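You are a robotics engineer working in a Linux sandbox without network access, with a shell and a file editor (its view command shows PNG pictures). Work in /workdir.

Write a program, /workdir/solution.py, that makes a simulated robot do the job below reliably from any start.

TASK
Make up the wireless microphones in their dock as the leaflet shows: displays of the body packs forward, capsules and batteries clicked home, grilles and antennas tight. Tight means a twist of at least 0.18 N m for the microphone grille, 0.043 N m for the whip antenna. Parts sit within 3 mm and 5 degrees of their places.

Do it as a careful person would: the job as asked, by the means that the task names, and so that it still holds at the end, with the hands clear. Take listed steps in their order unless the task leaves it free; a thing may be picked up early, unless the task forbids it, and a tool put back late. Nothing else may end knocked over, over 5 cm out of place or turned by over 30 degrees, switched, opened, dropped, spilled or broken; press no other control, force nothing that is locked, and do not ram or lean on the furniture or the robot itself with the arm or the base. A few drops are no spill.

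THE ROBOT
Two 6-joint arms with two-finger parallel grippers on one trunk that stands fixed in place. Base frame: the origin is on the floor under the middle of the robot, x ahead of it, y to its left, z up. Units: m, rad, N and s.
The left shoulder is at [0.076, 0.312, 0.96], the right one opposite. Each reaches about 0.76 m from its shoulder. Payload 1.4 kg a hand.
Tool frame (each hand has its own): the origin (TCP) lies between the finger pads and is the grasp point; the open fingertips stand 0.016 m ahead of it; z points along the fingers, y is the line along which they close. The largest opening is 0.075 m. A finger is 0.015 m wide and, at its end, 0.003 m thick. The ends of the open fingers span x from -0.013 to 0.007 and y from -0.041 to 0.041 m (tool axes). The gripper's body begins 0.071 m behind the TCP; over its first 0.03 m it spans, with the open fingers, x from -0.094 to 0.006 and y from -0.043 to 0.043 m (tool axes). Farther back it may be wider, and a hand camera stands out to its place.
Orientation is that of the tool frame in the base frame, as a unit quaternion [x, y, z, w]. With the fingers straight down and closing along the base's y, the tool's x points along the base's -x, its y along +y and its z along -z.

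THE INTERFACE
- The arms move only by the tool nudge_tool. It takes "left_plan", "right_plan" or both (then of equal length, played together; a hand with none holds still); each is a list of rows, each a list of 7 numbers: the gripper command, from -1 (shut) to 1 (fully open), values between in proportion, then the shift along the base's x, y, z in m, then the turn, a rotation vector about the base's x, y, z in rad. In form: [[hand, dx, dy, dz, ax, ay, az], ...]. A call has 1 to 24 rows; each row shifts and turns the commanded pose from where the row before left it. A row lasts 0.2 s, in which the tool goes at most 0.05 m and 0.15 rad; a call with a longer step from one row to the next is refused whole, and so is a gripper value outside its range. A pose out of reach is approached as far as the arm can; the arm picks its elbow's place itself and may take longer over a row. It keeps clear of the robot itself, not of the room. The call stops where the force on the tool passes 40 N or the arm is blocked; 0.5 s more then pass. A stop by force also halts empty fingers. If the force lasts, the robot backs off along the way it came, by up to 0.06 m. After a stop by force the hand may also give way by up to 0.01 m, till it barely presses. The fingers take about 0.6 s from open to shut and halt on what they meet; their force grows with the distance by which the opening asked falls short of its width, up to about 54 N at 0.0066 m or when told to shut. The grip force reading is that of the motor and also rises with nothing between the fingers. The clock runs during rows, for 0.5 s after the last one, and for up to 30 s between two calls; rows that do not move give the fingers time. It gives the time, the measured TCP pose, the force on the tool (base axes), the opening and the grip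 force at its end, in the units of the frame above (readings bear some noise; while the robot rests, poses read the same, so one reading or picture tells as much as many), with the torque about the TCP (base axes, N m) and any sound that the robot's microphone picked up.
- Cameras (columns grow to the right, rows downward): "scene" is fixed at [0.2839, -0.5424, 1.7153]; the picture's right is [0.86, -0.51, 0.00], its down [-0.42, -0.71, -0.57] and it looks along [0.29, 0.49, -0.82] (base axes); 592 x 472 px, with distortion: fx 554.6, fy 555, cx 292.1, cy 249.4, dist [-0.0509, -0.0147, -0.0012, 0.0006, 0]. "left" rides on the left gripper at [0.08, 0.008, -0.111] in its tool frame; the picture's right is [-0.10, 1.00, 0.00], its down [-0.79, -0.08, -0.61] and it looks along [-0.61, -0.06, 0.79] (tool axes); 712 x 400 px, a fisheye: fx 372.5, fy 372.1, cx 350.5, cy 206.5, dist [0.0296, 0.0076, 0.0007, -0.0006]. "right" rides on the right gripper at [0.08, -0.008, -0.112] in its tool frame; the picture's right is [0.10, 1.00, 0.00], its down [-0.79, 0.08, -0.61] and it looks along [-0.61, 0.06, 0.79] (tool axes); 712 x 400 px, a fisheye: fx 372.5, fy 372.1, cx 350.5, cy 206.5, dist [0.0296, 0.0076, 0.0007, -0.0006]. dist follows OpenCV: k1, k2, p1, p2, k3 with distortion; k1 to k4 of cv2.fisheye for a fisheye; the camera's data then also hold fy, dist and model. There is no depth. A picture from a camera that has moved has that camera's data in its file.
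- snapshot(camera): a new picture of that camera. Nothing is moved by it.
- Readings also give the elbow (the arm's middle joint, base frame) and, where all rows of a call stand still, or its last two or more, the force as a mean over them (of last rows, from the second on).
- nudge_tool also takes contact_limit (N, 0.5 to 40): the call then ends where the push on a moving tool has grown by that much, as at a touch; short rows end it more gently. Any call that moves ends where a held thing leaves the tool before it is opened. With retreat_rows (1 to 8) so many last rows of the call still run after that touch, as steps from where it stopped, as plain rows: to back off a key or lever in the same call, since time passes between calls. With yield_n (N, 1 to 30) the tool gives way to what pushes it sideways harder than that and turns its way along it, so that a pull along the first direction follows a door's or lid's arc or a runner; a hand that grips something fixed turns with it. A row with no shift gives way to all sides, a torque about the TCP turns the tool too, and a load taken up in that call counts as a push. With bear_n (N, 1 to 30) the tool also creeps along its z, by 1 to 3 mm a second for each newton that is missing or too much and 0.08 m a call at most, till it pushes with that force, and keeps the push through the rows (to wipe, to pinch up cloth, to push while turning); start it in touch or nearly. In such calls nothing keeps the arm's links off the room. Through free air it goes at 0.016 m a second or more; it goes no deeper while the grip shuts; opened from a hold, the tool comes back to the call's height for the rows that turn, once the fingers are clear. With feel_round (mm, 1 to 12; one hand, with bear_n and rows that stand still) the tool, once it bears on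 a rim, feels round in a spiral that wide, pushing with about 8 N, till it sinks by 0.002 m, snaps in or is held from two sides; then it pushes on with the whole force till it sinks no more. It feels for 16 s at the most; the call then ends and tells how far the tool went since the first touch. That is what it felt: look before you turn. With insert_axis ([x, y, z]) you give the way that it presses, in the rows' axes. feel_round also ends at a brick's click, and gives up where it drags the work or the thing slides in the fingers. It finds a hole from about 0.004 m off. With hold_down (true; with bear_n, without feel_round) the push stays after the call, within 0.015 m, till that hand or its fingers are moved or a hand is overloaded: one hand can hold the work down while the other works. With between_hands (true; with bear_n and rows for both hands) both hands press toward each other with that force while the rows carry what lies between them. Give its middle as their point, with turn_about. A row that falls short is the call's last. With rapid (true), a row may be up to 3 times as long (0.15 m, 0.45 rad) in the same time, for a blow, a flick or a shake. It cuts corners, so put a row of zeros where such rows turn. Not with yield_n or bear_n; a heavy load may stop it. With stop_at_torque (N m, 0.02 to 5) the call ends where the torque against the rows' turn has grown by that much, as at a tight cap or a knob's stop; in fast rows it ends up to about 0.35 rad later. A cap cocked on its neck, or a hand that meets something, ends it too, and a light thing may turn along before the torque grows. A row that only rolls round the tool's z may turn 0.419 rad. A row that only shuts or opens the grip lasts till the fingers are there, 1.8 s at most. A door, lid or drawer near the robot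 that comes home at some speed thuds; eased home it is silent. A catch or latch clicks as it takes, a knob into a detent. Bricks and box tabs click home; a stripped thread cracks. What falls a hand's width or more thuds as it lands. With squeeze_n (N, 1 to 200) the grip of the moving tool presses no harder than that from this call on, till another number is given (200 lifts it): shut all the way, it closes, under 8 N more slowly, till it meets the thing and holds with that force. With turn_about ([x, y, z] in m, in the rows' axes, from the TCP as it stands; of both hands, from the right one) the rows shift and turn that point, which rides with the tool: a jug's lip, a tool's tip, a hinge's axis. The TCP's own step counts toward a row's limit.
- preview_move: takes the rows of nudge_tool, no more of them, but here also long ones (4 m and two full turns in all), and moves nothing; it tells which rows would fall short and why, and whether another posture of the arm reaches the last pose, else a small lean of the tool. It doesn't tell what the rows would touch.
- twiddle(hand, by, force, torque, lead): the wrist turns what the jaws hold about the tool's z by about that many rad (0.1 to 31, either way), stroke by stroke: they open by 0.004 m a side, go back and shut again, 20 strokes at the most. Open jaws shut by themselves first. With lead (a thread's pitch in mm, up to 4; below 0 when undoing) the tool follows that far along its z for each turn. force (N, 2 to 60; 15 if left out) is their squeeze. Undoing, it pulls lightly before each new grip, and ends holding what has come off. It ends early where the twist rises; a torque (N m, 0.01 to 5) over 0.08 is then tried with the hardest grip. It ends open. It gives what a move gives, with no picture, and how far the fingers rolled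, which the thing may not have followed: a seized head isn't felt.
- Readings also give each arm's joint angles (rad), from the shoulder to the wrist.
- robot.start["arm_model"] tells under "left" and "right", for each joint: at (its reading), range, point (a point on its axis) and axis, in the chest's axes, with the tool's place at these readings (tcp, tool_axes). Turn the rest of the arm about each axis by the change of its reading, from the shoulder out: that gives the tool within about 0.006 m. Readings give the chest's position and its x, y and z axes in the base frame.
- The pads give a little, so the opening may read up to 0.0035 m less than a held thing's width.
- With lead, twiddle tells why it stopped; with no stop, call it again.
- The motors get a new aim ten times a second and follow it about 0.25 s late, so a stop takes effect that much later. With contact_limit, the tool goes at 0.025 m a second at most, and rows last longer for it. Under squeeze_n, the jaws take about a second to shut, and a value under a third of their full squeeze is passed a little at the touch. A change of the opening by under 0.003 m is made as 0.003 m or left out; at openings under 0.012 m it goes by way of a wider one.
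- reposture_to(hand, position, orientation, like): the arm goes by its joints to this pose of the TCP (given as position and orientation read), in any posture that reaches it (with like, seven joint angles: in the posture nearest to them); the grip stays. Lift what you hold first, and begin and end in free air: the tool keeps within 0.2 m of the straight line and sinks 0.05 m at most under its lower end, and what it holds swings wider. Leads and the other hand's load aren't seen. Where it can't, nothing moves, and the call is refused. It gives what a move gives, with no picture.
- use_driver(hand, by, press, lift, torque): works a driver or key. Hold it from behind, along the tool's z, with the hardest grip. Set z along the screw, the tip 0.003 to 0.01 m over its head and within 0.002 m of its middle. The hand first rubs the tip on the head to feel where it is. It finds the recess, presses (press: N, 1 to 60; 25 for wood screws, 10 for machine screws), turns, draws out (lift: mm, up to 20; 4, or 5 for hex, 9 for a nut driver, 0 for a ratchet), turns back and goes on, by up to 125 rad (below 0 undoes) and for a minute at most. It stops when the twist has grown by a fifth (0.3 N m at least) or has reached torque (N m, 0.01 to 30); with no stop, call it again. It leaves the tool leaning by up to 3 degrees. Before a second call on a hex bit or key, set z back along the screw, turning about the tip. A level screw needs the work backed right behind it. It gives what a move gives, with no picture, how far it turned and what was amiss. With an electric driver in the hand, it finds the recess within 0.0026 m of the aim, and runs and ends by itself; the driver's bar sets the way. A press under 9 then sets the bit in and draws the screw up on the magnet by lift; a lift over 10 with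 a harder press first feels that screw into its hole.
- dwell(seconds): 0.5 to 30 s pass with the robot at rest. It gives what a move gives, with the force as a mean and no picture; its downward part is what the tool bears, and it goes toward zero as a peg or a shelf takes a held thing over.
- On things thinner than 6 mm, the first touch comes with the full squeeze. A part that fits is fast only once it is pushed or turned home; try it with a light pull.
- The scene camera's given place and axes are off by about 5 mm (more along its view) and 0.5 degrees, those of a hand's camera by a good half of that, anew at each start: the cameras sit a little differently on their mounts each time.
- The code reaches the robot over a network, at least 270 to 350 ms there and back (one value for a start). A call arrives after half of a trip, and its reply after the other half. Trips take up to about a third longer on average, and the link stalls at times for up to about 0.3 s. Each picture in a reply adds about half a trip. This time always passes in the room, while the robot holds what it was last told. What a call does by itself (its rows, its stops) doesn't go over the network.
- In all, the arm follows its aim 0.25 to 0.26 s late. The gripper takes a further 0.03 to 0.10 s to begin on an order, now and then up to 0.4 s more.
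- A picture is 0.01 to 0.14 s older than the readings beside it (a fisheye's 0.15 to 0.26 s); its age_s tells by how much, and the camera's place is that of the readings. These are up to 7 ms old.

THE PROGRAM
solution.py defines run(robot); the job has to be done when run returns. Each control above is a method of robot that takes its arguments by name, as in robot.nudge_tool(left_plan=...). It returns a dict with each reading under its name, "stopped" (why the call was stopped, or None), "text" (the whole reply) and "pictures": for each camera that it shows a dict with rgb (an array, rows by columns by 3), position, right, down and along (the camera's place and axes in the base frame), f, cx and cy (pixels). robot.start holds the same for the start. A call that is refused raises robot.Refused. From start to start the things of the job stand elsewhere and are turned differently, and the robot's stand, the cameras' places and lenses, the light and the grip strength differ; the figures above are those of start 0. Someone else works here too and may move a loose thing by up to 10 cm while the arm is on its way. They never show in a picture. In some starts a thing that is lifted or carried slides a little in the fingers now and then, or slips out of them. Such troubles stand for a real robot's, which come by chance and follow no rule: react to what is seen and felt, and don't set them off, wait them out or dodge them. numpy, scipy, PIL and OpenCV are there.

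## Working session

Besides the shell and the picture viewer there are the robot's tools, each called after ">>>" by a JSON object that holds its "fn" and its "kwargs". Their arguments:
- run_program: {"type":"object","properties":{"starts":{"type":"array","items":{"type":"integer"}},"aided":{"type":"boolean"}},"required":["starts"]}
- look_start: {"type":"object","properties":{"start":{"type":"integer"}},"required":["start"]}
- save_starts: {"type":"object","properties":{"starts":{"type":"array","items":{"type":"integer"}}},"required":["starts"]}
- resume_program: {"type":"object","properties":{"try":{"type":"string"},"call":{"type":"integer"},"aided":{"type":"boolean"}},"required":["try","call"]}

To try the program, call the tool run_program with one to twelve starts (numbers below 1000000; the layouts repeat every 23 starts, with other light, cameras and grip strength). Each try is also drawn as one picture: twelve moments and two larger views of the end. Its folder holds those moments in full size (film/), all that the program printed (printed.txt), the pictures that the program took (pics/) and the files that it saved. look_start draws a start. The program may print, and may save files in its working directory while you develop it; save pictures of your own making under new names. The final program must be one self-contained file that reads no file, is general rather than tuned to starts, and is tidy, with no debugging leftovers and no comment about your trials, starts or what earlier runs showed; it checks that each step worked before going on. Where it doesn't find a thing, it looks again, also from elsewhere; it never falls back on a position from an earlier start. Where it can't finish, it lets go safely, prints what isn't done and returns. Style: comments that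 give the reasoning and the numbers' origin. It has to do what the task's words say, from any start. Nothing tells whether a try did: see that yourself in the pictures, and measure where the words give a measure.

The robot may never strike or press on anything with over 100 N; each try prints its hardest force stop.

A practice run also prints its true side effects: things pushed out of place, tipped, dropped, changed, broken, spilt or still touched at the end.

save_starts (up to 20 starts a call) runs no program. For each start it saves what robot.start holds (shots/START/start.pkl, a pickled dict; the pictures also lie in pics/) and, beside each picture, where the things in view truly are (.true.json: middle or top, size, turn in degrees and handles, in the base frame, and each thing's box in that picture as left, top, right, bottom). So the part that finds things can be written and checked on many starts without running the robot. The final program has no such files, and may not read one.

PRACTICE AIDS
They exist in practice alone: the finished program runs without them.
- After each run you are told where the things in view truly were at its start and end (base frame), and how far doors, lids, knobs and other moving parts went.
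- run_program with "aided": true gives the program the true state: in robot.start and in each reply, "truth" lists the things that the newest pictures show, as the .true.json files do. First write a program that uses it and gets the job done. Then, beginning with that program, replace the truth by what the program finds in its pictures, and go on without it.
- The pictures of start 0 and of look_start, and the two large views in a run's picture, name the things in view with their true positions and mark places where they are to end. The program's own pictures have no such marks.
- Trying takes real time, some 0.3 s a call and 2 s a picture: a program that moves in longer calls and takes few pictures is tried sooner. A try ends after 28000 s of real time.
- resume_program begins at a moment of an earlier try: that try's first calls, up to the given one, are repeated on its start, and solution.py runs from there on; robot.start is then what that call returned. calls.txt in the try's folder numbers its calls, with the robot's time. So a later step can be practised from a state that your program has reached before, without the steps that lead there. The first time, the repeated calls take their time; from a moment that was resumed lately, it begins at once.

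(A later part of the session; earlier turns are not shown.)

```bash
cd /workdir && cat src/g_skills.py
```

```text
# ----------------------------------------------------------------------------
# Seats: where each part belongs, and how it goes in
# ----------------------------------------------------------------------------
class Fit:
    """Heights are in mm above a part's final place: it first meets its seat at `entry`, is safe to let go
    below `release`, and is lowered to `landing` if it can be. `aim` is how exactly it has to be lined up,
    and `play` how far it can shift (mm) and lean (degrees) once it sits."""

    def __init__(self, entry, release, landing, squeeze, aim, play, **station):
        self.entry, self.release, self.landing, self.aim = entry * MM, release * MM, landing * MM, aim * MM
        self.squeeze, self.play, self.station = squeeze, spread_of(*play), {'gap': RELEASE_GAP, **station}
        self.stops = np.linspace(self.landing, max(self.release - 3 * MM, self.landing), 4)


RING_FIT, PACK_FIT = Fit(20, 11, 0, 15, 0.5, (0.3, 0.3)), Fit(36, 24, 0, 50, 0.5, (0.6, 0.7))
FITS = {
    HANDLE: Fit(36, 20, 0, 40, 0.8, (0.4, 0.4)), RED_RING: RING_FIT, BLUE_RING: RING_FIT,
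    CAPSULE: Fit(8, 4.5, 1.5, 35, 0.5, (0.3, 0.3), pushing=True),
    GRILLE: Fit(36, 6, 3, 30, 0.5, (0.3, 0.3)),
    BLACK_PACK: PACK_FIT, BEIGE_PACK: PACK_FIT,
    # On its short stud the antenna stands safely only once its thread has caught, so it is turned at once.
    ANTENNA: Fit(6, 3.9, 1.8, 15, 0.4, (0.15, 0.3), swing=3),
    # The antenna stands 6 mm from the battery's side, so the fingers can only start the battery in its slot.
    BATTERY: Fit(47.5, 38.5, 35.5, 30, 0.5, (0.3, 0.4), gap=5 * MM),
}


class Seat:
    def __init__(self, world, place_name, shape, below, at=(0, 0, 0)):
        self.world, self.shape, self.below, self.home = world, shape, below, shift(np.multiply(at, MM))
        self.name, self.fit, self.done = '%s %s' % (place_name, shape.name), FITS.get(shape), False
        self.clicked, self.turned = False, 0.0

    @property
    def part(self):
        return next((thing for thing in self.world.things if thing.seat is self), None)

    @property
    def base(self):
        if self.below.part is None:
            raise Trouble('the %s is not there' % self.below.shape.name)
        return self.below.part

    def at(self, height):
        """The pose of a part so high above its place."""
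        return self.base.T @ self.home @ shift(0, 0, height)

    def miss(self, thing):
        """How far a part's foot is off the seat's axis, how high it is above its place, and how much it leans."""
        local = inverse(self.at(0)) @ thing.T
        return np.hypot(*local[:2, 3]), local[2, 3], angle_between(local[:3, 2], UP)

    def sits(self):
        aside, height, lean = self.miss(self.part)
        return np.hypot(aside, max(height, 0)) < 3 * MM and lean < 5 * DEG

    def stations(self, thing, grasps=None):
        """Where the part is best let go, and else the highest place from which it slides home by itself."""
        fit = self.fit
        for height in np.unique(fit.stops[[0, -1]]):
            yield Station(self.world, thing, self.at(height), fit.entry - height + 0.02, grasps=grasps, **fit.station)


# ----------------------------------------------------------------------------
# Carrying things
# ----------------------------------------------------------------------------
IN_HAND = spread_of((1.2, 0.4, 1.2), (0.6, 1.5, 0.6))  # the jaws fix y; a part can slide and rock between them
SLIDE_IN_HAND = spread_of((7, 0, 7), (0, 12, 0))
WIGGLES = np.array([(0, 0), (0, -2), (0, 2), (2, 0), (-2, 0)]) * MM
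FULL_SQUEEZE = 200
WEIGHTS = {HANDLE: 1.4, BLACK_PACK: 0.8, BEIGE_PACK: 0.8}  # newtons, from the arm's sag; the rest weigh about 0.3
CLEAR_GRAIN = 1.4 * MM  # with larger pixels, a small part's pose is too unsure to plan on


class Hands:
    def __init__(self, world):
        self.world, self.seen = world, {}

    def travel(self, arm, q):
        """Go to a posture by a clear way."""
        route = self.world.route(arm, q)
        if route is None:
            raise Trouble('no clear way for the %s arm' % arm.side)
        arm.follow(route)

    def park(self, arm):
        if not arm.parked:
            self.travel(arm, arm.home)

    def go_and_view(self, arm, points, cost, busy=()):
        """Bring an arm's camera to where it sees the points. Gives whether it got there."""
        for q in islice(self.world.viewpoints(arm, np.array(points), cost, busy), 3):
            route = self.world.route(arm, q)
            if route:
                try:
                    arm.follow(route)
                    return True
                except Trouble as trouble:
                    print(trouble)
        return False

    def look_down_at(self, point, turn=0, away=0.22):
        """Bring a free hand's camera over a point, from a side chosen by chance. Gives that arm, or None."""
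        arms = sorted(self.world.arms, key=lambda arm: np.linalg.norm(BASE[arm.side] - point))
        side = self.world.rng.uniform(0, 2 * np.pi)
        for arm in (arm for arm in arms[::(-1) ** turn] if not arm.load):
            self.park(arm.partner)
            if self.go_and_view(arm, [point], lambda azimuth, elevation, distance: (
                    10 * np.abs(distance - away) + 2 * np.abs(elevation - 55 * DEG) - 0.5 * np.cos(azimuth - side))):
                return arm
        return None

    def tour(self, till_found, scatter=0.0):
        """Look over the table from each arm's overviews, or from postures scattered round them."""
        world = self.world
        side = np.mean([thing.middle[1] for thing in world.lost] or [0])
        for arm in world.arms[::1 if side >= 0 else -1]:
            self.park(arm.partner)
            for q in OVERVIEWS * MIRROR[arm.side] + scatter * world.rng.uniform(-1, 1, OVERVIEWS.shape):
                if till_found and not world.lost:
                    return
                clear = joint_room(q) > 0.05 and world.room(arm, q[None], arm.width, loaded=True)[0] > 0.025
                if route := clear and world.route(arm, q):
                    arm.follow(route)
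                    world.look(arm)

    def take_stock(self):
        """Look with the scene camera, then with the hands' from ever other places, till nothing is missing."""
        world, first = self.world, not self.world.things
        if first:
            world.look()  # the leaflet stands higher than the hands do at first
        for arm in world.arms:
            self.park(arm)
        world.look()
        self.tour(till_found=not first)
        for thing in world.lost:
            thing.fell = True
        for _ in range(8):
            spot = world.blind_spot() if world.lost and world.things else None
            if spot is not None and (arm := self.look_down_at(spot + 0.01 * UP)):
                world.look(arm)
        self.tour(till_found=True, scatter=0.3)

    def call_witness(self, arm, points, top, bottom):
        """A camera judges distance poorly, so the free hand's looks on from the side while the tool works between
        the poses `top` and `bottom` and backs off. Gives the arms that look."""
        busy = arm.joints(np.array([T @ shift(0, 0, -back) for T in (top, bottom) for back in (0, BACK_OFF)]))
        sight = points[0] - arm.camera.T[:3, 3]
        heading = np.arctan2(sight[1], sight[0])
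        came = self.go_and_view(arm.partner, points, lambda azimuth, elevation, distance: (
            10 * distance + 3 * np.cos(azimuth - heading) ** 2 + 2 * np.abs(elevation - 20 * DEG)), busy)
        return [arm.partner, arm] if came else [arm]

    def sees(self, arm, thing):
        """Whether a new picture shows a thing. One in a hand or a seat is followed if it has slid there."""
        self.seen = self.world.look(arm)
        length, share = self.seen.get(thing, (0, 0))
        if not thing.loose and thing.parent is not arm.partner and length > 8 and share < 0.65:
            share = max(share, self.world.retrace(arm, thing, thing.slide)[1])
        return length > 8 and share > 0.45

    def inspect(self, thing):
        """Look at a thing from close by, from up to three sides. One that none of them shows counts as lost."""
        for turn in range(3):
            arm = thing in self.world.things and self.look_down_at(thing.middle, turn, 0.19 + thing.shape.radius)
            if arm and self.sees(arm, thing):
                return
        self.lose(thing)
        raise Trouble('the %s is gone from its place' % thing.name)

    def clear_up(self, thing, grain=CLEAR_GRAIN):
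        """Inspect a loose thing whose pose is in doubt, or known only from coarser pictures. Gives whether it was."""
        unsure = thing.loose and thing.grain > grain
        for _ in range(3 * int(unsure)):
            self.inspect(thing)
            if thing.grain < np.inf:
                break
        thing.grain = min(thing.grain, grain)
        return unsure

    def expect(self, arm, thing):
        """Look at a thing that the hand is making for; someone may have moved it, or what it sits on."""
        was = thing.T
        missed = not self.sees(arm, thing) and (thing.loose or thing.root.grain == np.inf)
        if missed or np.linalg.norm(gap(thing.T, was) / spread_of(25, 25)) > 1:
            thing.root.grain = np.inf
            raise Trouble('the %s is not where it was thought to be' % thing.name)

    def lose(self, thing):
        """A part has fallen, with all that is on it. The dock can only have been moved, and keeps its parts."""
        if thing.shape is DOCK:
            return self.world.forget(thing)
        for rider in [t for t in self.world.things if t is thing or t.rides_on(thing)]:
            rider.hang_on(None, RESTING)
            rider.seat, rider.fell = None, True
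            self.world.forget(rider)

    def confirm(self, arm, thing):
        if not self.sees(arm, thing):
            self.inspect(thing)

    def slipped(self, arm):
        return arm.width < arm.load_width - 5 * MM

    def check_load(self, arm):
        """Make sure that the thing is still in the hand, and see how it lies there now."""
        thing = arm.load
        if self.slipped(arm):
            self.unload(arm)
            self.lose(thing)
            raise Trouble('the %s slipped out of the %s hand' % (thing.name, arm.side))
        thing.shake(1.5)
        self.sees(arm, thing)

    def approach(self, arm, thing, grasp, width, spare):
        """Bring the open jaws round a thing, looking again on the way in."""
        world, opening = self.world, min(width + spare, WIDEST)
        if abs(arm.width - opening) > 2 * MM:
            arm.open_to(opening)
        self.travel(arm, arm.joints(thing.T @ grasp @ shift(0, 0, -BACK_OFF)))
        for back, within in ((0.022, 2 * MM), (0, 1 * MM)):
            self.expect(arm, thing)
            T = thing.T @ grasp @ shift(0, 0, -back)
            path = arm.line(T)
            if joint_room(path).min() < 0.02 or world.room(arm, path, opening, low=True).min() < -1.5 * MM:
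                raise Trouble('the %s lies otherwise than planned for' % thing.name)
            arm.go(T, 0.5, within)
        if np.linalg.norm((arm.T - T)[:3, 3]) > 4 * MM:
            print('   miss', gap(arm.T, T) * 1e3, arm.force, tr(world, thing))  # DEV
            raise Trouble('the fingers did not get round the %s' % thing.name)

    def grip(self, arm, thing, width, squeeze, excess=3 * MM):
        arm.shut(squeeze)
        if not -5 * MM < arm.width - width < excess:
            arm.open_to(max(width, arm.width) + RELEASE_GAP)
            raise Trouble('the jaws did not close on the %s' % thing.name)

    def pick(self, arm, thing, start, g):
        """Take a thing from its station in grasp number g, and lift it."""
        grasp, width = start.grasps.T[g], start.grasps.width[g]
        as_it_lies = inverse(start.T) @ start.pose_for(self.world.arms.index(arm), g) @ grasp
        self.park(arm.partner)
        self.approach(arm, thing, as_it_lies, width, start.gap)
        self.grip(arm, thing, width, FITS[thing.shape].squeeze, start.gap if start.skewed else 3 * MM)
        # Closing centres the part and, unless it jams by its corners, turns it square to the pads; the rest stays as it lay.
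        miss = gap(inverse(arm.T) @ thing.T @ as_it_lies, np.eye(4)) * [1, 0, 1, 0, 1, 0]
        grasp = as_it_lies if arm.width > width + 3 * MM else grasp
        below, T = None if thing.loose else thing.parent, arm.T
        thing.rest_on(arm, small_move(miss) @ inverse(grasp), IN_HAND, np.zeros(3))
        thing.seat, thing.slide, arm.load, arm.load_width = None, SLIDE_IN_HAND, thing, arm.width
        arm.lag.carry(WEIGHTS.get(thing.shape, 0.3))
        if below and not self.creep(arm, lambda height: shift(0, 0, height) @ T, start.lift, 4):
            arm.follow([arm.joints(T)], free=False)
            thing.hang_on(below, IN_HAND)
            self.let_go(arm, start.gap)
            raise Trouble('the %s is stuck' % thing.name)
        arm.go(shift(0, 0, start.lift) @ T)
        self.check_load(arm)

    def creep(self, arm, tool, goal, most):
        """Slide the held thing up or down its seat to a height; `tool` gives the tool's pose for each height.

        At full reach one newton bends the arm by a centimetre and tilts the hand, which would jam the part. So the
        steps are short, and what they fall short by is made up for by a straight push, of `most` newtons at most.
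        A part that sticks is eased to each side in turn. Gives whether it got there.
        """
        def height():
            return place(arm.T, foot)[2] - place(tool(0), foot)[2]

        foot = arm.load.local[:3, 3]
        way, force, stalls = np.sign(goal - height()), 0.0, 0
        for _ in range(25):
            was, wiggle = height(), shift(arm.load.T[:3, :2] @ WIGGLES[stalls])
            step = way * min(8 * MM, abs(goal - was) + 1.5 * MM)
            T = wiggle @ tool(was + step)
            arm.follow([arm.joints(T)], speed=0.25, free=False, push=(force * UP, place(T, foot)))
            left, stalled = way * (goal - height()), way * (height() - was) < 1.5 * MM
            print('   creep %.1f' % force, 'to go %.1f' % (left * 1e3), gap(arm.T, tool(height())) * 1e3, tr(self.world, arm.load))  # DEV
            stalls += stalled and way * force > most / 2
            if left < 1.5 * MM or stalls == len(WIGGLES) or (stalled and (left < 4 * MM or not most)):
                break
            force = np.clip(force + 0.7 * (was + step - height()) * arm.stiffness_at(place(T, foot)), -most, most)
        return left < 4 * MM

    def tool_for(self, arm, T):
        """The tool pose that gives the held thing the pose T."""
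        return T @ inverse(arm.load.local)

    def held_grasp(self, arm):
        return Grasps([(inverse(arm.load.local), arm.load_width + MM, 0.0)])

    def carry_to(self, arm, T):
        """Bring the held thing to a pose in the air; if it has slid on the way, allow for that."""
        self.travel(arm, arm.joints(self.tool_for(arm, T)))
        self.check_load(arm)

    def unload(self, arm):
        print('   weight', arm.load and arm.load.name, arm.lag.estimate.x[arm.lag.weight])  # DEV
        arm.load = None
        arm.lag.carry(0)

    def back_off(self, arm):
        self.withdraw(arm, arm.T @ shift(0, 0, -BACK_OFF))

    def withdraw(self, arm, T):
        """Go straight toward a pose, as far as the arm reaches."""
        path = arm.line(T, arm.T)
        reachable = np.cumprod(joint_room(path) > 0).sum()
        arm.follow(path[:max(reachable, 1)], speed=0.5)

    def let_go(self, arm, spare):
        self.unload(arm)
        arm.open_to(arm.load_width + spare + 1.5 * MM)
        self.back_off(arm)
        arm.allow_for_strain()

    def put_down(self, arm, T, drop):
        """Set the held thing on the table; where the fingers would touch first, let it go `drop` above."""
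        thing = arm.load
        self.carry_to(arm, shift(0, 0, 0.03) @ T)
        arm.go(self.tool_for(arm, shift(0, 0, drop + 0.006) @ T), within=2 * MM)
        arm.follow(arm.line(self.tool_for(arm, shift(0, 0, drop - 0.002) @ T)), speed=0.2, free=False)
        thing.rest_on(None, shift(*(thing.T - T)[:2, 3], 0) @ T, RESTING)
        thing.shake(2)
        thing.fell = True
        self.let_go(arm, APPROACH_GAP / 2)
        self.confirm(arm, thing)

    def set_aside(self, arm, wanted=()):
        """Put the held thing down in one of the wanted poses or, if it lies in the hand unfit for that, wherever it can go."""
        world, thing = self.world, arm.load
        a, grasp = world.arms.index(arm), self.held_grasp(arm)
        tries = [(wanted, drop) for drop in (0, 2, 5)]
        for poses, drop in tries + [(world.places(thing), drop) for drop in (0, 3, 8)]:
            stops = [Station(world, thing, shift(0, 0, drop * MM) @ T, grasps=grasp) for T in poses]
            for stop in sorted(stops, key=lambda stop: stop.best()[a, 0]):
                if stop.best()[a, 0] < NO and stop.check().best()[a, 0] < NO:
                    return self.put_down(arm, shift(0, 0, -drop * MM) @ stop.pose_for(a, 0), drop * MM)
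        self.lay_down(arm)
        raise Trouble('the %s lay askew in the hand' % thing.name)

    def lay_down(self, arm):
        """Bring the held thing as low over the table as it goes, let it settle as it likes, and count it as lost."""
        world, thing = self.world, arm.load
        spots = np.unique(place(np.array(world.places(thing) or [thing.T]), [thing.shape.centre])[:, 0, :2].round(2), axis=0)
        outward = np.arctan2(*(spots - BASE[arm.side][:2]).T[::-1])
        tools = (shift(*spots.T, TABLE_Z) @ leaning(outward, np.arange(-20, 61, 10)[:, None] * DEG)).reshape(-1, 4, 4)
        lowest = place(tools, np.vstack([place(thing.local, thing.shape.skin), *FINGER_SKINS]))[..., 2].min(1)
        tools = shift(0, 0, TABLE_Z + 3 * MM - lowest) @ tools
        q = arm.joints(tools)
        cost = strain(q) + 200 * place(tools @ thing.local, [thing.shape.centre])[:, 0, 2]
        cost[world.room(arm, q, arm.width + APPROACH_GAP, low=True) < MM] = NO
        if cost.min() < NO:
            self.travel(arm, arm.joints(shift(0, 0, 0.03) @ tools[cost.argmin()]))
            arm.go(tools[cost.argmin()])
            self.lose(thing)
            self.let_go(arm, APPROACH_GAP)

    def plan(self, thing, seat):
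        """Legs that bring a thing to its seat. Between close neighbours the jaws open less."""
        stops = [Station(self.world, thing, T, toll=1.2) for T in self.world.places(thing)]
        lift = 0.03 if thing.loose else FITS[thing.shape].entry + 0.01
        starts = [Station(self.world, thing, thing.T, lift, opening) for opening in (APPROACH_GAP, RELEASE_GAP)]
        return next((legs for goal in seat.stations(thing) for start in starts if (legs := plan_legs(start, goal, stops))), None)

    def spin_for(self, arm, seat):
        """The best turn about the seat's axis with which the held thing can go in, or None."""
        a = self.world.arms.index(arm)
        return next((inverse(goal.T) @ goal.pose_for(a, 0) for goal in seat.stations(arm.load, self.held_grasp(arm))
                     if goal.check().best()[a, 0] < NO), None)

    def fetch(self, things, seat):
        """Get one of the things into a hand that can seat it. Gives that arm and the part's spin on the seat, or None."""
        arms, stop = self.world.arms, []
        for _ in range(12):
            self.clear_up(seat.base.root)
            arm = next((arm for arm in arms if arm.load), None)
            if arm:
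                if arm.load in things and not stop and (spin := self.spin_for(arm, seat)) is not None:
                    return arm, spin
                self.set_aside(arm, stop)
                continue
            thing, legs = next(((t, legs) for t in things for legs in [self.plan(t, seat)] if legs), (things[0], None))
            if self.clear_up(thing, CLEAR_GRAIN if legs else CLEAR_GRAIN / 2):
                continue
            if not legs:
                return None
            a, g, start, end = legs[0]
            print('  legs', [(arms[l[0]].side, int(np.rint(TILTS[l[1] % len(TILTS)] / DEG)), int(l[1] // len(TILTS)), round(float(l[2].best()[l[0], l[1]]), 1), round(float(l[3].best()[l[0], l[1]]), 1)) for l in legs])  # DEV
            self.pick(arms[a], thing, start, g)
            things, stop = [thing], [end.T] * (len(legs) > 1)
        raise Trouble('the %s took too many grasps' % seat.shape.name)
```

```bash
cd /workdir && cat src/f_plan.py src/e_world.py
```

```text
# ----------------------------------------------------------------------------
# Choosing grasps. A part goes to its seat in one grasp if some grasp fits both
# where it lies and where it belongs; else it is put down on the way, turned or
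# nearer the other arm, and taken anew.
# ----------------------------------------------------------------------------
TILTS = np.r_[-165:0:15, 0:30:10, 30:80:5, 80:130:10, 135:181:15] * DEG
APPROACH_GAP, RELEASE_GAP = 16 * MM, 8 * MM  # opening beyond the part's width
BACK_OFF = 60 * MM
NO = np.inf


class Grasps:
    """Tool poses in a part's frame, each with the width of the part there and a cost."""

    def __init__(self, rows):
        self.T, self.width, self.cost = (np.array(column) for column in zip(*rows))


def family(azimuths, width, heights, contacts, turn=UPRIGHT):
    """Grasps, in degrees and mm, whose jaws close square to the part's length while the tool tilts from it by any of TILTS.

    A height is (how far up the part, cost); a contact is (x, z, cost), the spot on the pads that takes it.
    A `turn` of the whole family makes the jaws close on the part's ends instead.
    """
    return [(shift(0, 0, height * MM) @ turn @ leaning(azimuth * DEG, tilt) @ shift(-x * MM, 0, -z * MM), width * MM, dear + shallow)
            for azimuth in azimuths for height, dear in heights for x, z, shallow in contacts for tilt in TILTS]


def grasps_of(*families):
    return Grasps([row for arguments in families for row in family(*arguments)])


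DEEP, SHALLOW, TIP, VERY_TIP = (0, 2, 0.0), (1.5, 8, 0.3), (2, 11.5, 0.7), (2.5, 13.3, 1.2)
PACK_GRASPS = grasps_of(((90, 270), 64, ((62, 0.3), (72, 0.5)), (DEEP, SHALLOW)),
                        ((0, 180), 32, ((58, 0.0), (70, 0.1)), (DEEP,)))
RING_GRASPS = grasps_of(((0,), 35, ((6.5, 0), (8, 0.3), (9.5, 0.8)), (TIP,)))
GRASPS = {
    HANDLE: grasps_of(((0,), 33, ((75, 0.1), (95, 0.0), (115, 0.3)), (DEEP, SHALLOW))),
    RED_RING: RING_GRASPS, BLUE_RING: RING_GRASPS,
    CAPSULE: grasps_of(((0,), 20, ((15, 0), (18, 0.3), (21, 1.0)), (DEEP, SHALLOW, TIP)),
                       ((0, 180), 26, ((13, 0.5),), (TIP,), rot_z(np.pi / 2) @ rot_x(np.pi / 2))),
    GRILLE: grasps_of(((0,), 47, ((31, 0),), (DEEP, SHALLOW))),
    BLACK_PACK: PACK_GRASPS, BEIGE_PACK: PACK_GRASPS,
    ANTENNA: grasps_of(((0,), 12.8, ((22, 0), (28, 0.2)), (DEEP, SHALLOW, TIP, VERY_TIP))),
    BATTERY: grasps_of(((90, 270), 36, ((31, 0), (52, 0)), (SHALLOW, TIP, VERY_TIP)),
                       ((0, 180), 14, ((52, 0),), (SHALLOW,)),
                       ((0, 180), 61.6, ((30.8, 0.5),), (TIP, VERY_TIP, (4, 15, 2.0)), rot_x(np.pi / 2))),
}

# Shut fingers press with the front edge of their tips; these poses hover 4 mm over a part's top.
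FINGER_EDGE, PRESS_HOVER = np.array([6.5, 0, 16.5]) * MM, 4 * MM
PRESSES = {shape: grasps_of((azimuths, 0, (((shape.size[2] + PRESS_HOVER) / MM, 0),), ((*FINGER_EDGE[::2] / MM, 0),)))
           for shape, azimuths in ((CAPSULE, (0,)), (BATTERY, range(0, 180, 15)))}


def alike(shape, T):
    """The poses that can't be told from T, as far as jaws that close level can use them."""
    if shape is BATTERY:
        return T @ rot_z(np.array([0, np.pi]))
    if shape not in ROUND:
        return T[None]
    if abs(T[2, 2]) > 0.9:
        return T @ rot_z(np.arange(0, 360, 10) * DEG)
    return T @ rot_z(np.arctan2(T[2, 1], T[2, 0]) + np.array([0, np.pi]))


def strain(q):
    """The cost of a posture: joints near their ends, an elbow nearly straight, a wrist bent far sideways."""
    room = joint_room(q)
    cost = 2.5 * np.exp(-np.maximum(room, 0) / 0.12) + 0.8 * np.exp(-np.maximum(q[..., 2] - ELBOW_BEND, 0) / 0.3)
    return np.where((room > 0.05) & (q[..., 2] > ELBOW_BEND + 0.12), cost + 0.35 * q[..., 4] ** 2, NO)


def hardest_push(side, q, point):
    """The robot calls its arm blocked when a wrist joint gives way by 0.45 rad, which takes 4.5 N m."""
    return 4.2 / np.maximum(np.abs(levers(side, q, point)[..., 3:]).max(-1), 0.01)


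class Station:
    """A pose of a part with the cost of each arm, equivalent pose and grasp there.

    Reach is cheap to reckon and done at once; room is looked at only when a plan wants the station.
    The hand has to be able to back off, to `lift` the part and to open by `gap`; with `swing`, to turn
    it clockwise by so many steps of 10 degrees; with `pushing`, it should be able to bear down hard.
    `skews` are the angles, seen from above, by which the jaws may be out of square with the part.
    """

    def __init__(self, world, thing, T, lift=0.03, gap=APPROACH_GAP, grasps=None, toll=0.0, swing=0, pushing=False, skews=(0,)):
        self.world, self.thing, self.T, self.lift, self.gap, self.swing = world, thing, T, lift, gap, swing
        self.grasps, self.checked, self.skewed = grasps or GRASPS[thing.shape], False, any(skews)
        middle, poses = shift(place(T, thing.shape.centre)), alike(thing.shape, T)
        self.poses = np.concatenate([middle @ rot_z(skew) @ inverse(middle) @ poses for skew in skews[:len(skews) if len(poses) < 3 else 1]])
        self.opening = np.minimum(self.grasps.width + gap, WIDEST)
        tools = self.poses[:, None] @ self.grasps.T
        stops = np.array([tools, tools @ shift(0, 0, -BACK_OFF), shift(0, 0, lift) @ tools])
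        # The jaws have to close level and come from above or from the side.
        usable = (np.abs(tools[..., 2, 1]) < 0.3) & (tools[..., 2, 2] < 0.2)
        self.q = np.zeros((2, 3) + usable.shape + (6,))
        self.cost = np.full((2,) + usable.shape, NO)
        for a, arm in enumerate(world.arms):
            q = arm.joints(stops[:, usable])
            self.q[a][:, usable] = q
            weak = np.maximum(28 - hardest_push(arm.side, q[0], FINGER_EDGE), 0) if pushing else 0
            self.cost[a][usable] = strain(q).max(0) + toll + 0.3 * weak

    def check(self):
        if self.checked:
            return self
        for a, arm in enumerate(self.world.arms):
            for stop, where in enumerate((self.T, self.T, None)):
                v, g = np.nonzero(np.isfinite(self.cost[a]))
                for part in (slice(k, k + 200) for k in range(0, len(v), 200)):
                    room = self.world.room(arm, self.q[a, stop, v[part], g[part]], self.opening[g[part]],
                                           instead={self.thing: where}, low=True, partner=(arm.partner.home, WIDEST))
                    self.cost[a, v[part], g[part]] += np.where(
                        room > 0.5 * MM, (3, 2, 1)[stop] * np.exp(-np.abs(room) / (3.5 * MM)), NO)
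        self.cost = np.max([np.roll(self.cost, steps, 1) for steps in range(self.swing + 1)], 0)
        self.checked = True
        return self

    def best(self):
        return self.cost.min(1)

    def pose_for(self, a, g):
        return self.poses[self.cost[a, :, g].argmin()]


def plan_legs(start, goal, stops):
    """The cheapest chain of (arm index, grasp index, from, to) between two stations, or None."""
    start.check()
    goal.check()
    grasp_cost = start.grasps.cost
    while True:
        via = np.array([stop.best() for stop in stops]).reshape((len(stops),) + start.best().shape)
        # holding[n][arm, grasp]: the cost of having the part in that grasp after putting it down n times
        holding, came = [start.best() + grasp_cost], []
        for _ in range(3 if stops else 0):
            arriving = (holding[-1] + via).reshape(len(stops), -1)
            leaving = arriving.min(1)[:, None, None] + via + grasp_cost
            came.append((leaving.argmin(0), arriving.argmin(1)))
            holding.append(leaving.min(0))
        totals = np.array(holding) + goal.best()
        if not np.isfinite(totals.min()):
            return None
        n, a, g = np.unravel_index(totals.argmin(), totals.shape)
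        legs, to = [], goal
        for stop_for, grasp_for in reversed(came[:n]):
            s = stop_for[a, g]
            legs.insert(0, (a, g, stops[s], to))
            to, (a, g) = stops[s], np.unravel_index(grasp_for[s], via.shape[1:])
        legs.insert(0, (a, g, start, to))
        unchecked = [leg[3] for leg in legs if not leg[3].checked]
        if not unchecked:
            return legs
        for stop in unchecked:
            stop.check()


# Screwing. Straight down, the hands reach hardly any seat, so a hand takes the part from the side and
# swings round it, stroke by stroke.
SWING_STEP = 5 * DEG
SWING_GAP = 12 * MM
TURNING = {GRILLE: GRASPS[GRILLE], ANTENNA: grasps_of(((0,), 12.8, ((22, 0),), (DEEP, SHALLOW)))}


def widest_swing(world, arm, thing, leant):
    """The best (cost, grasp, lowest heading, highest heading, heading to come and go by). Wide swings need few strokes.

    The hand has to be able to go along when the part gives way by `leant`.
    """
    grasps = TURNING[thing.shape]
    tools = thing.T @ rot_z(np.arange(0, 2 * np.pi - 1e-6, SWING_STEP))[:, None] @ grasps.T
    q = arm.joints(np.array([tools, tools @ shift(0, 0, -BACK_OFF)]))
    cost = np.where((tools[..., 2, 2] < 0.2) & (tools[..., 2, 0] < 0.1), strain(q) + grasps.cost, NO)
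    cost[0, joint_room(arm.joints(leant @ tools)) < 0.03] = NO
    where = np.nonzero(np.isfinite(cost))
    for part in (tuple(w[k:k + 200] for w in where) for k in range(0, len(where[0]), 200)):
        room = world.room(arm, q[part], grasps.width[0] + SWING_GAP, partner=(arm.partner.home, WIDEST))
        cost[part] += np.where(room > 2.5 * MM, 2 * np.exp(-np.abs(room) / (5 * MM)), NO)
    at, away = cost
    best, worst, entry = (NO,), at, away
    for steps in range(1, 21):
        worst, entry = np.maximum(worst, np.roll(at, -steps, 0)), np.minimum(entry, np.roll(away, -steps, 0))
        total = worst + 0.3 * entry + 30 / steps
        k, g = np.unravel_index(total.argmin(), total.shape)
        if steps >= 5 and total[k, g] < best[0]:
            door = np.roll(away[:, g], -k)[:steps + 1].argmin()
            best = (total[k, g], g, *((k + np.array([0, steps, door])) * SWING_STEP))
    return best


# ----------------------------------------------------------------------------
# How much room a posture leaves, and ways between postures
# ----------------------------------------------------------------------------
FAR = 0.03  # more room than this is not told apart


def nearest(points, thick, bodies):
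    """For each set of a stack of points, with their thicknesses, the least distance to some (shape, pose)."""
    distance = np.full(points.shape[:2], FAR)
    for shape, at in bodies:
        middle, half = place(at, shape.centre), np.abs(at[:3, :3]) @ shape.size / 2
        near = np.abs(points[..., 2] - middle[2]) < half[2] + thick + FAR
        for axis in (0, 1):
            near &= np.abs(points[..., axis] - middle[axis]) < half[axis] + thick + FAR
        if near.any():
            apart = shape.distance(place(inverse(at), points[near])) - thick[np.nonzero(near)[1]]
            distance[near] = np.minimum(distance[near], apart)
    return distance.min(1)


class World(Sight):
    @contextmanager
    def supposing(self, poses):
        """Reckon for a while as if these things had other poses or, for None, were away. Nothing done to things meanwhile lasts."""
        things, states = self.things, [dict(vars(thing)) for thing in self.things]
        self.things = [thing for thing in things if poses.get(thing, True) is not None]
        for thing in set(self.things) & set(poses):
            thing.move_to(poses[thing])
        try:
            yield
        finally:
            self.things = things
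            for thing, state in zip(things, states):
                vars(thing).update(state)

    def skin(self, arm, frames, opening, loaded=False):
        """Points of an arm at each posture of a stack, and their thicknesses. With `loaded`, of what it holds too."""
        opening = np.broadcast_to(opening, len(frames[0]))[:, None, None] / 2 * np.array([0, 1, 0])
        held = [place(inverse(arm.T) @ t.T, t.shape.skin) for t in self.things if loaded and t.rides_on(arm)]
        hand = np.concatenate([FINGER_SKINS[0] - opening, FINGER_SKINS[1] + opening,
                               np.vstack([PALM_SKIN] + held) + 0 * opening], 1)
        centres, radii = arm.balls(frames)
        # Far from the TCP the skin's points lie wider apart and the pose is less sure.
        thick = np.clip(0.06 * np.linalg.norm(hand[0], axis=1) - 0.001, 0, 0.005)
        return np.concatenate([place(frames[-1], hand), centres], 1), np.r_[thick, radii]

    def self_room(self, arm, q, opening, partner, true_skin=None):
        """The least distance between an arm and the rest of the robot; `partner` is the other's posture and opening.

        The robot also keeps clear of itself by its own readings: by 5 mm between the arms, by 25 mm from the trunk.
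        """
        rooms = []
        for as_read, known in ((False, true_skin), (True, None)):
            points, thick = known or self.skin(arm, arm.frames(q, as_read), opening)
            thick, theirs = thick + as_read * (0.005 + arm.reserve), arm.partner.frames(partner[0], as_read)
            centres, radii = arm.partner.balls(theirs)
            sparse = np.r_[:len(thick) - len(radii):4, -len(radii):0]
            apart = (cdist(centres, points[:, sparse].reshape(-1, 3)) - radii[:, None]).min(0).reshape(len(q), -1)
            rooms += [(apart - thick[sparse]).min(1), nearest(points, thick, arm.partner.bodies(theirs[-1], partner[1])),
                      nearest(points[:, :-4], thick[:-4] + as_read * 0.02, [(TRUNK, np.eye(4))])]  # the upper arm stands on it
        return np.min(rooms, 0)

    def room(self, arm, q, opening, loaded=False, instead=None, low=False, partner=None):
        """The least distance between arm and surroundings at each posture of a stack.

        `instead` maps things to the poses that they will have by then, or to None. With `low`, nearness
        to the table counts less: fingertips that brush it do no harm.
        """
        instead, partner = instead or {}, partner or (arm.partner.q, arm.partner.width)
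        points, thick = self.skin(arm, arm.frames(q), opening, loaded)
        poses = [(t.shape, instead.get(t, t.T)) for t in self.things if not t.rides_on(arm)]
        height = (points[..., 2] - TABLE_Z - thick).min(1)
        return np.min([(height - 0.7 * MM) * 3 if low else height, self.self_room(arm, q, opening, partner, (points, thick)),
                       nearest(points, thick, [body for body in poses if body[1] is not None])], 0)

    def ways_out(self, arm, q):
        """Straight moves of the tool from a posture that don't take it nearer to anything, the roomiest first."""
        T, ways = arm.tool(q), []
        here = self.room(arm, q[None], arm.width, loaded=True)[0]
        back, inward = -T[:3, 2], unit((BASE[arm.side] - T[:3, 3]) * [1, 1, 0])
        for direction in (UP, back, inward, back + UP, inward + UP, np.cross(UP, inward), np.cross(inward, UP)):
            for length in (0.05, 0.1):
                path = arm.line(shift(length * unit(direction)) @ T, T)
                if joint_room(path).min() > 0.02:
                    room = self.room(arm, path, arm.width, loaded=True)
                    if room.min() > min(here - 0.002, 0.01):
                        ways.append((room[-1] + room.min() - 0.03 * length, list(path)))
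        return [path for _, path in sorted(ways, key=lambda way: -way[0])]

    def link(self, arm, ends, margin, attempts):
        """Waypoints from one posture to another that keep a margin from everything, or None."""
        at_ends = self.room(arm, ends, arm.width, loaded=True)

        def clear(a, b):
            path = a + np.linspace(0, 1, int(np.abs(b - a).max() / 0.025) + 2)[:, None] * (b - a)
            # Near its ends a path can't be asked for more room than they have.
            away = np.abs(path[:, None] - ends).max(2)
            wanted = np.minimum(margin, (at_ends - 0.002 + 0.08 * away).min(1))
            return all(np.all(self.room(arm, path[k::4], arm.width, loaded=True) >= wanted[k::4])
                       for k in (2, 0, 1, 3) if len(path) > k)

        def raised(q, lift, scatter):
            """Shoulder back and wrist up: the hand rises and comes nearer."""
            q = q + lift * np.array([0, -1.0, 0.35, 0, 0, 0]) + scatter * self.rng.normal(size=6)
            return np.clip(q, JOINT_LOW + 0.15, JOINT_HIGH - 0.15)

        if clear(*ends):
            return [ends[1]]
        for attempt in range(attempts):
            lift, scatter = (0.12 * (attempt + 1), 0) if attempt < 6 else (self.rng.uniform(0.05, 0.9), 0.008 * attempt)
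            for vias in ([raised(ends.mean(0), lift, scatter)], [raised(q, lift, scatter) for q in ends]):
                stops = [ends[0], *vias, ends[1]]
                if all(clear(a, b) for a, b in zip(stops, stops[1:])):
                    return stops[1:]
        return None

    def route(self, arm, goal):
        """Waypoints in joint space from where the arm is to a goal, or None. Tight ends are left in a straight line."""
        start = arm.goal
        direct = self.link(arm, np.array([start, goal]), 0.025, 6)
        if direct:
            return direct
        outs, ins = ([[q] + path for path in self.ways_out(arm, q)[:2] + [[]]] for q in (start, goal))
        for margin, attempts in ((0.025, 6), (0.02, 30), (0.008, 30)):
            for out, back in product(outs, ins):
                middle = self.link(arm, np.array([out[-1], back[-1]]), margin, attempts)
                if middle:
                    return out[1:] + middle + back[-2::-1]
        return None

    def distances(self):
        """How far each cell of the table is from each thing."""
        return {t: t.shape.distance(place(inverse(t.T), CELLS + 0.008 * UP)) for t in self.things}

    def blind_spot(self):
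        """The middle of the widest patch of table that the present search has not accounted for, or None."""
        unknown = ~self.searched & (reach_to(CELLS) < 0.75) & inside(CELLS[self.bare][:, :2], CELLS[..., :2], 0.01)
        unknown &= np.min(list(self.distances().values()), 0) > 0.015
        width = cv2.distanceTransform(unknown.astype(np.uint8), cv2.DIST_L2, 5)
        spot = CELLS.reshape(-1, 3)[np.argmax(np.minimum(width, 3) - reach_to(CELLS))]
        self.searched |= np.linalg.norm(CELLS - spot, axis=-1) < 0.06
        return spot if unknown.any() else None

    def places(self, thing):
        """Poses in which a thing could be put down: the roomiest spot in each tile of the table, turned all ways."""
        shape, apart = thing.shape, self.distances()
        table = (self.bare | (apart.pop(thing) < 0.015)).astype(np.uint8)
        free = np.min([(cv2.distanceTransform(table, cv2.DIST_L2, 5) - 1) * CELL, *apart.values()], 0)
        worth = np.where((reach_to(CELLS) < 0.62) & (CELLS[..., 0] > 0.24) & (np.abs(CELLS[..., 1]) < 0.6), free, 0)
        poses = []
        for _ in range(24):
            spot = CELLS.reshape(-1, 3)[np.argmax(np.minimum(worth, shape.radius + 0.03) - 0.01 * np.abs(CELLS[..., 1]))]
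            worth[np.linalg.norm(CELLS - spot, axis=-1) < 0.1] = 0
            for rest in RESTS.get(shape, [UPRIGHT]):
                headings = np.arange(0, 1 if shape in ROUND and rest is UPRIGHT else 360, 20) * DEG
                turned = resting(shape, rest, spot, headings)
                column, row = np.rint((place(turned, shape.skin) - CELLS[0, 0]) / CELL).astype(int).T[:2]
                poses += list(turned[free[row, column].min(0) > 0.012])
        return poses

    def viewpoints(self, arm, points, cost, busy=()):
        """Postures from which the arm's camera sees all the points, the cheapest first.

        `cost` rates (azimuth of the camera from the points, its elevation, its distance); `busy` lists
        postures that the other arm is going to take meanwhile.
        """
        azimuth, elevation, distance, aside, roll = (a.ravel() for a in np.meshgrid(
            np.arange(0, 360, 15) * DEG, np.array([5, 20, 35, 50, 65, 80]) * DEG, (0.13, 0.16, 0.2, 0.25, 0.31, 0.4),
            np.array([-25, 0, 25]) * DEG, np.array([-80, -40, 0, 40, 80]) * DEG))
        # The fingers fill the picture's lower half, so the points are put 14 degrees above its middle.
        cameras = (shift(np.mean(points, 0)) @ leaning(azimuth + np.pi, np.pi / 2 - elevation) @ shift(0, 0, -distance)
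                   @ rot_z(np.pi / 2 + roll) @ rot_y(aside) @ rot_x(-14 * DEG))
        q = arm.joints(cameras @ inverse(arm.camera.local))
        total = cost(azimuth, elevation, distance) + strain(q) + 0.5 * np.abs(aside)
        order = np.argsort(total)[:min(np.isfinite(total).sum(), 600)]
        centres, radii = arm.partner.balls()
        others = arm.partner.bodies() + [(t.shape, t.T) for t in self.things]
        batches = [order[k:k + 30] for k in range(0, len(order), 30)]
        # First those from which a strip on either side of the points shows as well.
        for strip, batch in product((0.015, 0), batches):
            for theirs in (arm.partner.q, *busy):
                batch = batch[self.room(arm, q[batch], arm.width, partner=(theirs, WIDEST)) > 0.02] if len(batch) else batch
            for k in batch:
                view, across = View(arm.lens, cameras[k]), strip * unit(np.cross(UP, points[0] - cameras[k, :3, 3]))
                spots = np.vstack([points - across, points, points + across])
                pixels, away = view.project(spots), np.linalg.norm(spots - view.eye, axis=1)
                depth = render(view.eye, unit(spots - view.eye), others + arm.bodies(cameras[k] @ inverse(arm.camera.local)))[0]
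                sight = view.eye + np.linspace(0, 1, 30)[:, None, None] * (points - view.eye)
                if (view.shows(pixels, 25).all() and (depth > away - 0.035).all()
                        and (np.linalg.norm(sight[:, :, None] - centres, axis=-1) > radii).all()):
                    yield q[k]
```

```bash
cd /workdir && export OPENBLAS_NUM_THREADS=1 PYTHONPATH=$PYTHONPATH:dev && time W=1100 timeout 560 dev/dryall.sh 2 4 2>&1 | tail -30
```

```text
L2 cpu 117 t 1794 looks 199: CH1 red ring: no grasp brings it to its place | not done: CH1 red ring | not done: CH1 grille
L4 cpu 46 t 1114 looks 136: CH3 black pack: no hand reaches its place | CH4 beige pack: no hand reaches its place | not done: CH3 black pack | not done: CH4 beige pack | not done: CH3 antenna | not done: CH4 antenna | not done: CH3 battery | not done: CH4 battery
real	1m59.036s
user	2m43.618s
sys	0m1.796s
```

```bash
cd /workdir && export OPENBLAS_NUM_THREADS=1 PYTHONPATH=$PYTHONPATH:dev && cat dev/gap.py; cat > dev/t40.py <<'E'
from dry import *
stub(); S.v=True
L,first=int(sys.argv[1]),int(sys.argv[2])
job,w=surveyed(L); S.w,S.log,S.hidden,S.rng=w,[],{},np.random.default_rng(0)
for seat in job.seats[1:first]: seat_it(w,seat,min(job.loose(seat),key=lambda t:np.linalg.norm(t.middle-seat.at(0)[:3,3])))
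seat=job.seats[first]; print(seat.name)
for t in w.things: print(t.name,(t.middle*1e3).round(), '%.0f'%(np.arctan2(t.T[1,0],t.T[0,0])/DEG), t.loose)
thing=job.dock.part if len(sys.argv)>3 else max(job.loose(seat),key=lambda t:reach_to(t.middle))
hooks=job.hooks(thing)
print(len(hooks))
for arm,tool,at in hooks: print(arm.side,'tilt %.0f'%(np.arccos(-tool[2,2])/DEG),(arm.joints(tool)/DEG).round(),((place(tool,FINGERTIP)-at)*1e3).round(),(at*1e3).round())
E
python3 dev/t40.py 2 3; python3 dev/t40.py 4 9 d
```

```text
# python3 dev/gap.py L.. : parts that can't be picked where they lie, and seats with no grasp
from dry import *
stub()
def why(w,st):
    a,v,g=np.nonzero(np.isfinite(st.cost)); n=len(a); 
    if not n: return 'unreachable'
    if np.isfinite(st.check().cost.min()): return None
    best=(-1,)
    for i in range(2):
        arm=w.arms[i]; m=a==i
        if not m.any(): continue
        r=np.array([w.room(arm,st.q[i,s,v[m],g[m]],st.grasps.width[g[m]]+st.gap,instead={st.thing:wh},low=True,partner=(arm.partner.home,WIDEST)) for s,wh in enumerate((st.T,st.T,None))])
        k=r.min(0).argmax(); s=r[:,k].argmin(); q=st.q[i,s,v[m][k],g[m][k]][None]; o=st.grasps.width[g[m][k]]+st.gap
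        if r[s,k]>best[0]:
            who=max([None]+w.things,key=lambda t:w.room(arm,q,o,instead={st.thing:(st.T,st.T,None)[s],t:None},low=True)[0])
            best=(r[s,k],arm.side,'tilt %.0f'%(np.arccos(-arm.tool(q[0])[2,2])/DEG),'stop',int(s),who.name if who else 'self' if w.self_room(arm,q,o,(arm.partner.home,WIDEST))[0]<=r[s,k]+1e-6 else 'table')
    return '%d reach, room %.0f %s'%(n,best[0]*1e3,' '.join(map(str,best[1:])))
if __name__=='__main__':
  for L in map(int,sys.argv[1:]):
    job,w=surveyed(L); S.w=w; out=[]
    for seat in job.seats[1:]:
        ts=sorted(job.loose(seat),key=lambda t:np.linalg.norm(t.middle-seat.at(0)[:3,3])); ys=[why(w,Station(w,t,t.T,.03,RELEASE_GAP)) for t in ts]
        if all(ys): out.append('%s at %s r%.0f: %s'%(seat.name,(ts[0].middle*1e3).round(),reach_to(ts[0].middle)*1e3,ys[0]))
        t=next((t for t,y in zip(ts,ys) if not y),ts[0]); gs=[why(w,s) for s in seat.stations(t)]
        if all(gs): out.append('SEAT %s: %s'%(seat.name,gs[-1]))
        seat_it(w,seat,t)
    d=job.dock.part.T
    if out: print('L%d dock'%L,(d[:2,3]*1e3).round(),'%.0f'%(np.arctan2(d[1,0],d[0,0])/DEG),*out,sep=' | ')
CH1 red ring
leaflet [932. -32. 874.] -87 True
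dock [596.  61. 765.] -90 True
holder [ 601. -240.  750.] -89 True
beige pack [ 680. -352.  786.] -173 True
battery [ 445. -272.  749.] 68 True
handle [604. 183. 833.] -90 False
black pack [ 480. -136.  786.] 44 True
handle [604. 107. 833.] -90 False
battery [418. -51. 749.] 40 True
grille [489. 100. 770.] -153 True
grille [505. 218. 770.] -58 True
blue ring [461.  32. 748.] -7 True
red ring [724.  12. 748.] -112 True
capsule [405. 267. 752.] -44 True
capsule [395.  90. 752.] 71 True
antenna [ 600. -178.  791.] -89 True
antenna [ 601. -218.  791.] -89 True
0
CH3 black pack
leaflet [879. 174. 873.] -96 True
dock [562. 291. 765.] 9 True
handle [516. 292. 833.] 9 False
handle [440. 281. 834.] 9 False
beige pack [553.  38. 786.] 100 True
grille [440. 281. 927.] 9 False
red ring [440. 281. 893.] 9 False
blue ring [516. 292. 893.] 9 False
capsule [440. 281. 921.] 9 False
capsule [516. 292. 921.] 9 False
holder [ 499. -137.  750.] -107 True
black pack [ 395. -283.  786.] -140 True
grille [516. 292. 927.] 9 False
battery [ 354. -109.  749.] -76 True
battery [ 493. -317.  749.] -38 True
antenna [ 505. -116.  791.] -107 True
antenna [517. -77. 791.] -107 True
0
```

```bash
cd /workdir && export OPENBLAS_NUM_THREADS=1 PYTHONPATH=$PYTHONPATH:dev && grep -n "HOLLOW\|^ROUND\|^RESTS\|^POCKETS\|^SOCKETS\|FINGER_SKINS\|PALM_SKIN" src/b_shapes.py src/e_sight.py src/d_arm.py | head -20; cat src/a_geometry.py | sed -n 1,159p
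```

```text
src/b_shapes.py:135:SOCKETS, POCKETS, DOCK_TOP = ((-122, 8), (-46, 8)), ((30, 8), (112, 8)), 46
src/b_shapes.py:185:FINGER_SKINS = [skin(f.solids, lambda p: 4 * MM + 0.14 * np.linalg.norm(p)) for f in FINGERS]
src/b_shapes.py:186:PALM_SKIN = skin(PALM.solids, lambda p: 18 * MM)
src/b_shapes.py:201:RESTS = {HANDLE: [lying(15, 2 / 135)], CAPSULE: [lying(10), UPRIGHT], ANTENNA: [lying(6.4)],
src/b_shapes.py:206:HOLLOW = (DOCK, RED_RING, BLUE_RING)
src/b_shapes.py:207:ROUND = (HANDLE, RED_RING, BLUE_RING, CAPSULE, GRILLE, ANTENNA)
from collections import namedtuple
from functools import cache, cached_property
from contextlib import contextmanager
from itertools import islice, product

import cv2
import numpy as np
from scipy.spatial import ConvexHull
from scipy.spatial.distance import cdist
from scipy.spatial.transform import Rotation

# ----------------------------------------------------------------------------
# Poses: 4 x 4 matrices, or stacks of them
# ----------------------------------------------------------------------------
MM = 0.001
DEG = np.pi / 180
UP = np.array([0.0, 0.0, 1.0])


def shift(*xyz):
    p = np.asarray(xyz[0], float) if len(xyz) == 1 else np.stack(np.broadcast_arrays(*xyz), -1)
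    T = np.zeros(p.shape[:-1] + (4, 4)) + np.eye(4)
    T[..., :3, 3] = p
    return T


def turn(axis, angle):
    angle = np.asarray(angle, float)
    i, j = (axis + 1) % 3, (axis + 2) % 3
    T = np.zeros(angle.shape + (4, 4)) + np.eye(4)
    T[..., i, i] = T[..., j, j] = np.cos(angle)
    T[..., j, i] = np.sin(angle)
    T[..., i, j] = -np.sin(angle)
    return T


def rot_x(angle):
    return turn(0, angle)


def rot_y(angle):
    return turn(1, angle)


def rot_z(angle):
    return turn(2, angle)


def pose(R, p):
    T = shift(p)
    T[..., :3, :3] = R
    return T


def inverse(T):
    R = np.swapaxes(T[..., :3, :3], -1, -2)
    return pose(R, -(R @ T[..., :3, 3:])[..., 0])


def place(T, points):
    return np.asarray(points, float) @ np.swapaxes(T[..., :3, :3], -1, -2) + (
        T[..., None, :3, 3] if T.ndim > 2 else T[:3, 3])


def unit(v):
    v = np.asarray(v, float)
    return v / (np.linalg.norm(v, axis=-1, keepdims=True) + 1e-12)


def small_move(d):
    """The pose of a shift d[:3] and a rotation vector d[3:]."""
    return pose(Rotation.from_rotvec(d[3:]).as_matrix(), d[:3])


def gap(A, B):
    """Shift and rotation vector, in base axes, that lead from pose B to pose A."""
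    return np.r_[A[:3, 3] - B[:3, 3], Rotation.from_matrix(A[:3, :3] @ B[:3, :3].T).as_rotvec()]


def moved(T, d):
    """T after a shift and a turn about its own origin, both in base axes."""
    return pose(Rotation.from_rotvec(d[3:]).as_matrix() @ T[:3, :3], T[:3, 3] + d[:3])


def wrap(angle):
    return (angle + np.pi) % (2 * np.pi) - np.pi


def inside(outline, xy, margin=0.0):
    """Whether points lie that far within the convex hull of an outline's points."""
    sides = ConvexHull(outline).equations
    return (xy @ sides[:, :2].T + sides[:, 2]).max(-1) < -margin


def angle_between(a, b):
    return np.arccos(np.clip(np.sum(unit(a) * unit(b), -1), -1, 1))


# ----------------------------------------------------------------------------
# The arm. The numbers are those of robot.start["arm_model"]: a turntable,
# three parallel joints (shoulder, elbow, pitch), a sideways joint and a roll.
# ----------------------------------------------------------------------------
BASE = {'left': np.array([0.06, 0.3, 0.96]), 'right': np.array([0.06, -0.3, 0.96])}
SHOULDER_OUT, UPPER_ARM, FOREARM, WRIST_LINK = 0.02, 0.264, 0.2522, 0.0738
ELBOW_BEND = 0.2402
TCP_FROM_WRIST = np.array([0.044, 0.0, 0.1665])
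JOINT_LOW = np.array([-2.5, -1.536, ELBOW_BEND, -1.536, -1.536, -2.059])
JOINT_HIGH = np.array([2.5, 2.059, 3.054, 1.536, 1.536, 2.059])
DOWN = np.diag([-1.0, 1.0, -1.0, 1.0])


def joints_for(side, T):
    """Joint angles for tool poses. Out of reach, the elbow reads below its range."""
    R = T[..., :3, :3]
    w = T[..., :3, 3] - R @ TCP_FROM_WRIST - BASE[side]
    heading = np.arctan2(w[..., 1], w[..., 0])
    R = rot_z(-heading)[..., :3, :3] @ R
    sideways = np.arcsin(np.clip(R[..., 1, 2], -1, 1))
    pitch = np.arctan2(R[..., 0, 2], R[..., 2, 2]) % (2 * np.pi)
    roll = np.arctan2(R[..., 1, 0], R[..., 1, 1])
    r = np.hypot(w[..., 0], w[..., 1]) - SHOULDER_OUT - WRIST_LINK * np.sin(pitch)
    z = w[..., 2] - WRIST_LINK * np.cos(pitch)
    cos = (r * r + z * z - UPPER_ARM ** 2 - FOREARM ** 2) / (2 * UPPER_ARM * FOREARM)
    bend = np.arccos(np.clip(cos, -1, 1))
    shoulder = np.arctan2(r, z) - np.arctan2(FOREARM * np.sin(bend), UPPER_ARM + FOREARM * np.cos(bend))
    elbow = bend + ELBOW_BEND - np.maximum(cos - 1, 0)
    return np.stack([heading, shoulder, elbow, pitch - shoulder - elbow, sideways, roll], -1)


def arm_frames(side, q):
    """Frames at the shoulder, elbow, pitch joint, wrist centre and TCP."""
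    q = np.moveaxis(np.asarray(q, float), -1, 0)
    shoulder = shift(BASE[side]) @ rot_z(q[0]) @ shift(SHOULDER_OUT, 0, 0) @ rot_y(q[1])
    elbow = shoulder @ shift(0, 0, UPPER_ARM) @ rot_y(q[2] - ELBOW_BEND)
    pitch = elbow @ shift(0, 0, FOREARM) @ rot_y(q[3] + ELBOW_BEND)
    wrist = pitch @ shift(0, 0, WRIST_LINK) @ rot_x(-q[4])
    return shoulder, elbow, pitch, wrist, wrist @ rot_z(q[5]) @ shift(TCP_FROM_WRIST)


def tool_at(side, q):
    return arm_frames(side, q)[-1]


def jacobian(side, q):
    """Shift and turn of the tool, in base axes, for each joint."""
    shoulder, elbow, pitch, wrist, tool = arm_frames(side, q)
    axes = np.array([UP, shoulder[:3, 1], elbow[:3, 1], pitch[:3, 1], -wrist[:3, 0], wrist[:3, 2]])
    points = np.array([BASE[side]] + [f[:3, 3] for f in (shoulder, elbow, pitch, wrist, wrist)])
    return np.vstack([np.cross(axes, tool[:3, 3] - points).T, axes.T])


def joint_room(q):
    """How far the nearest joint is from the end of its range."""
    return np.minimum(q - JOINT_LOW, JOINT_HIGH - q).min(-1)


def leaning(heading, tilt):
    """The tool with level jaws, tilted from straight down toward that heading."""
    return rot_z(heading) @ rot_y(-np.asarray(tilt)) @ DOWN
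```

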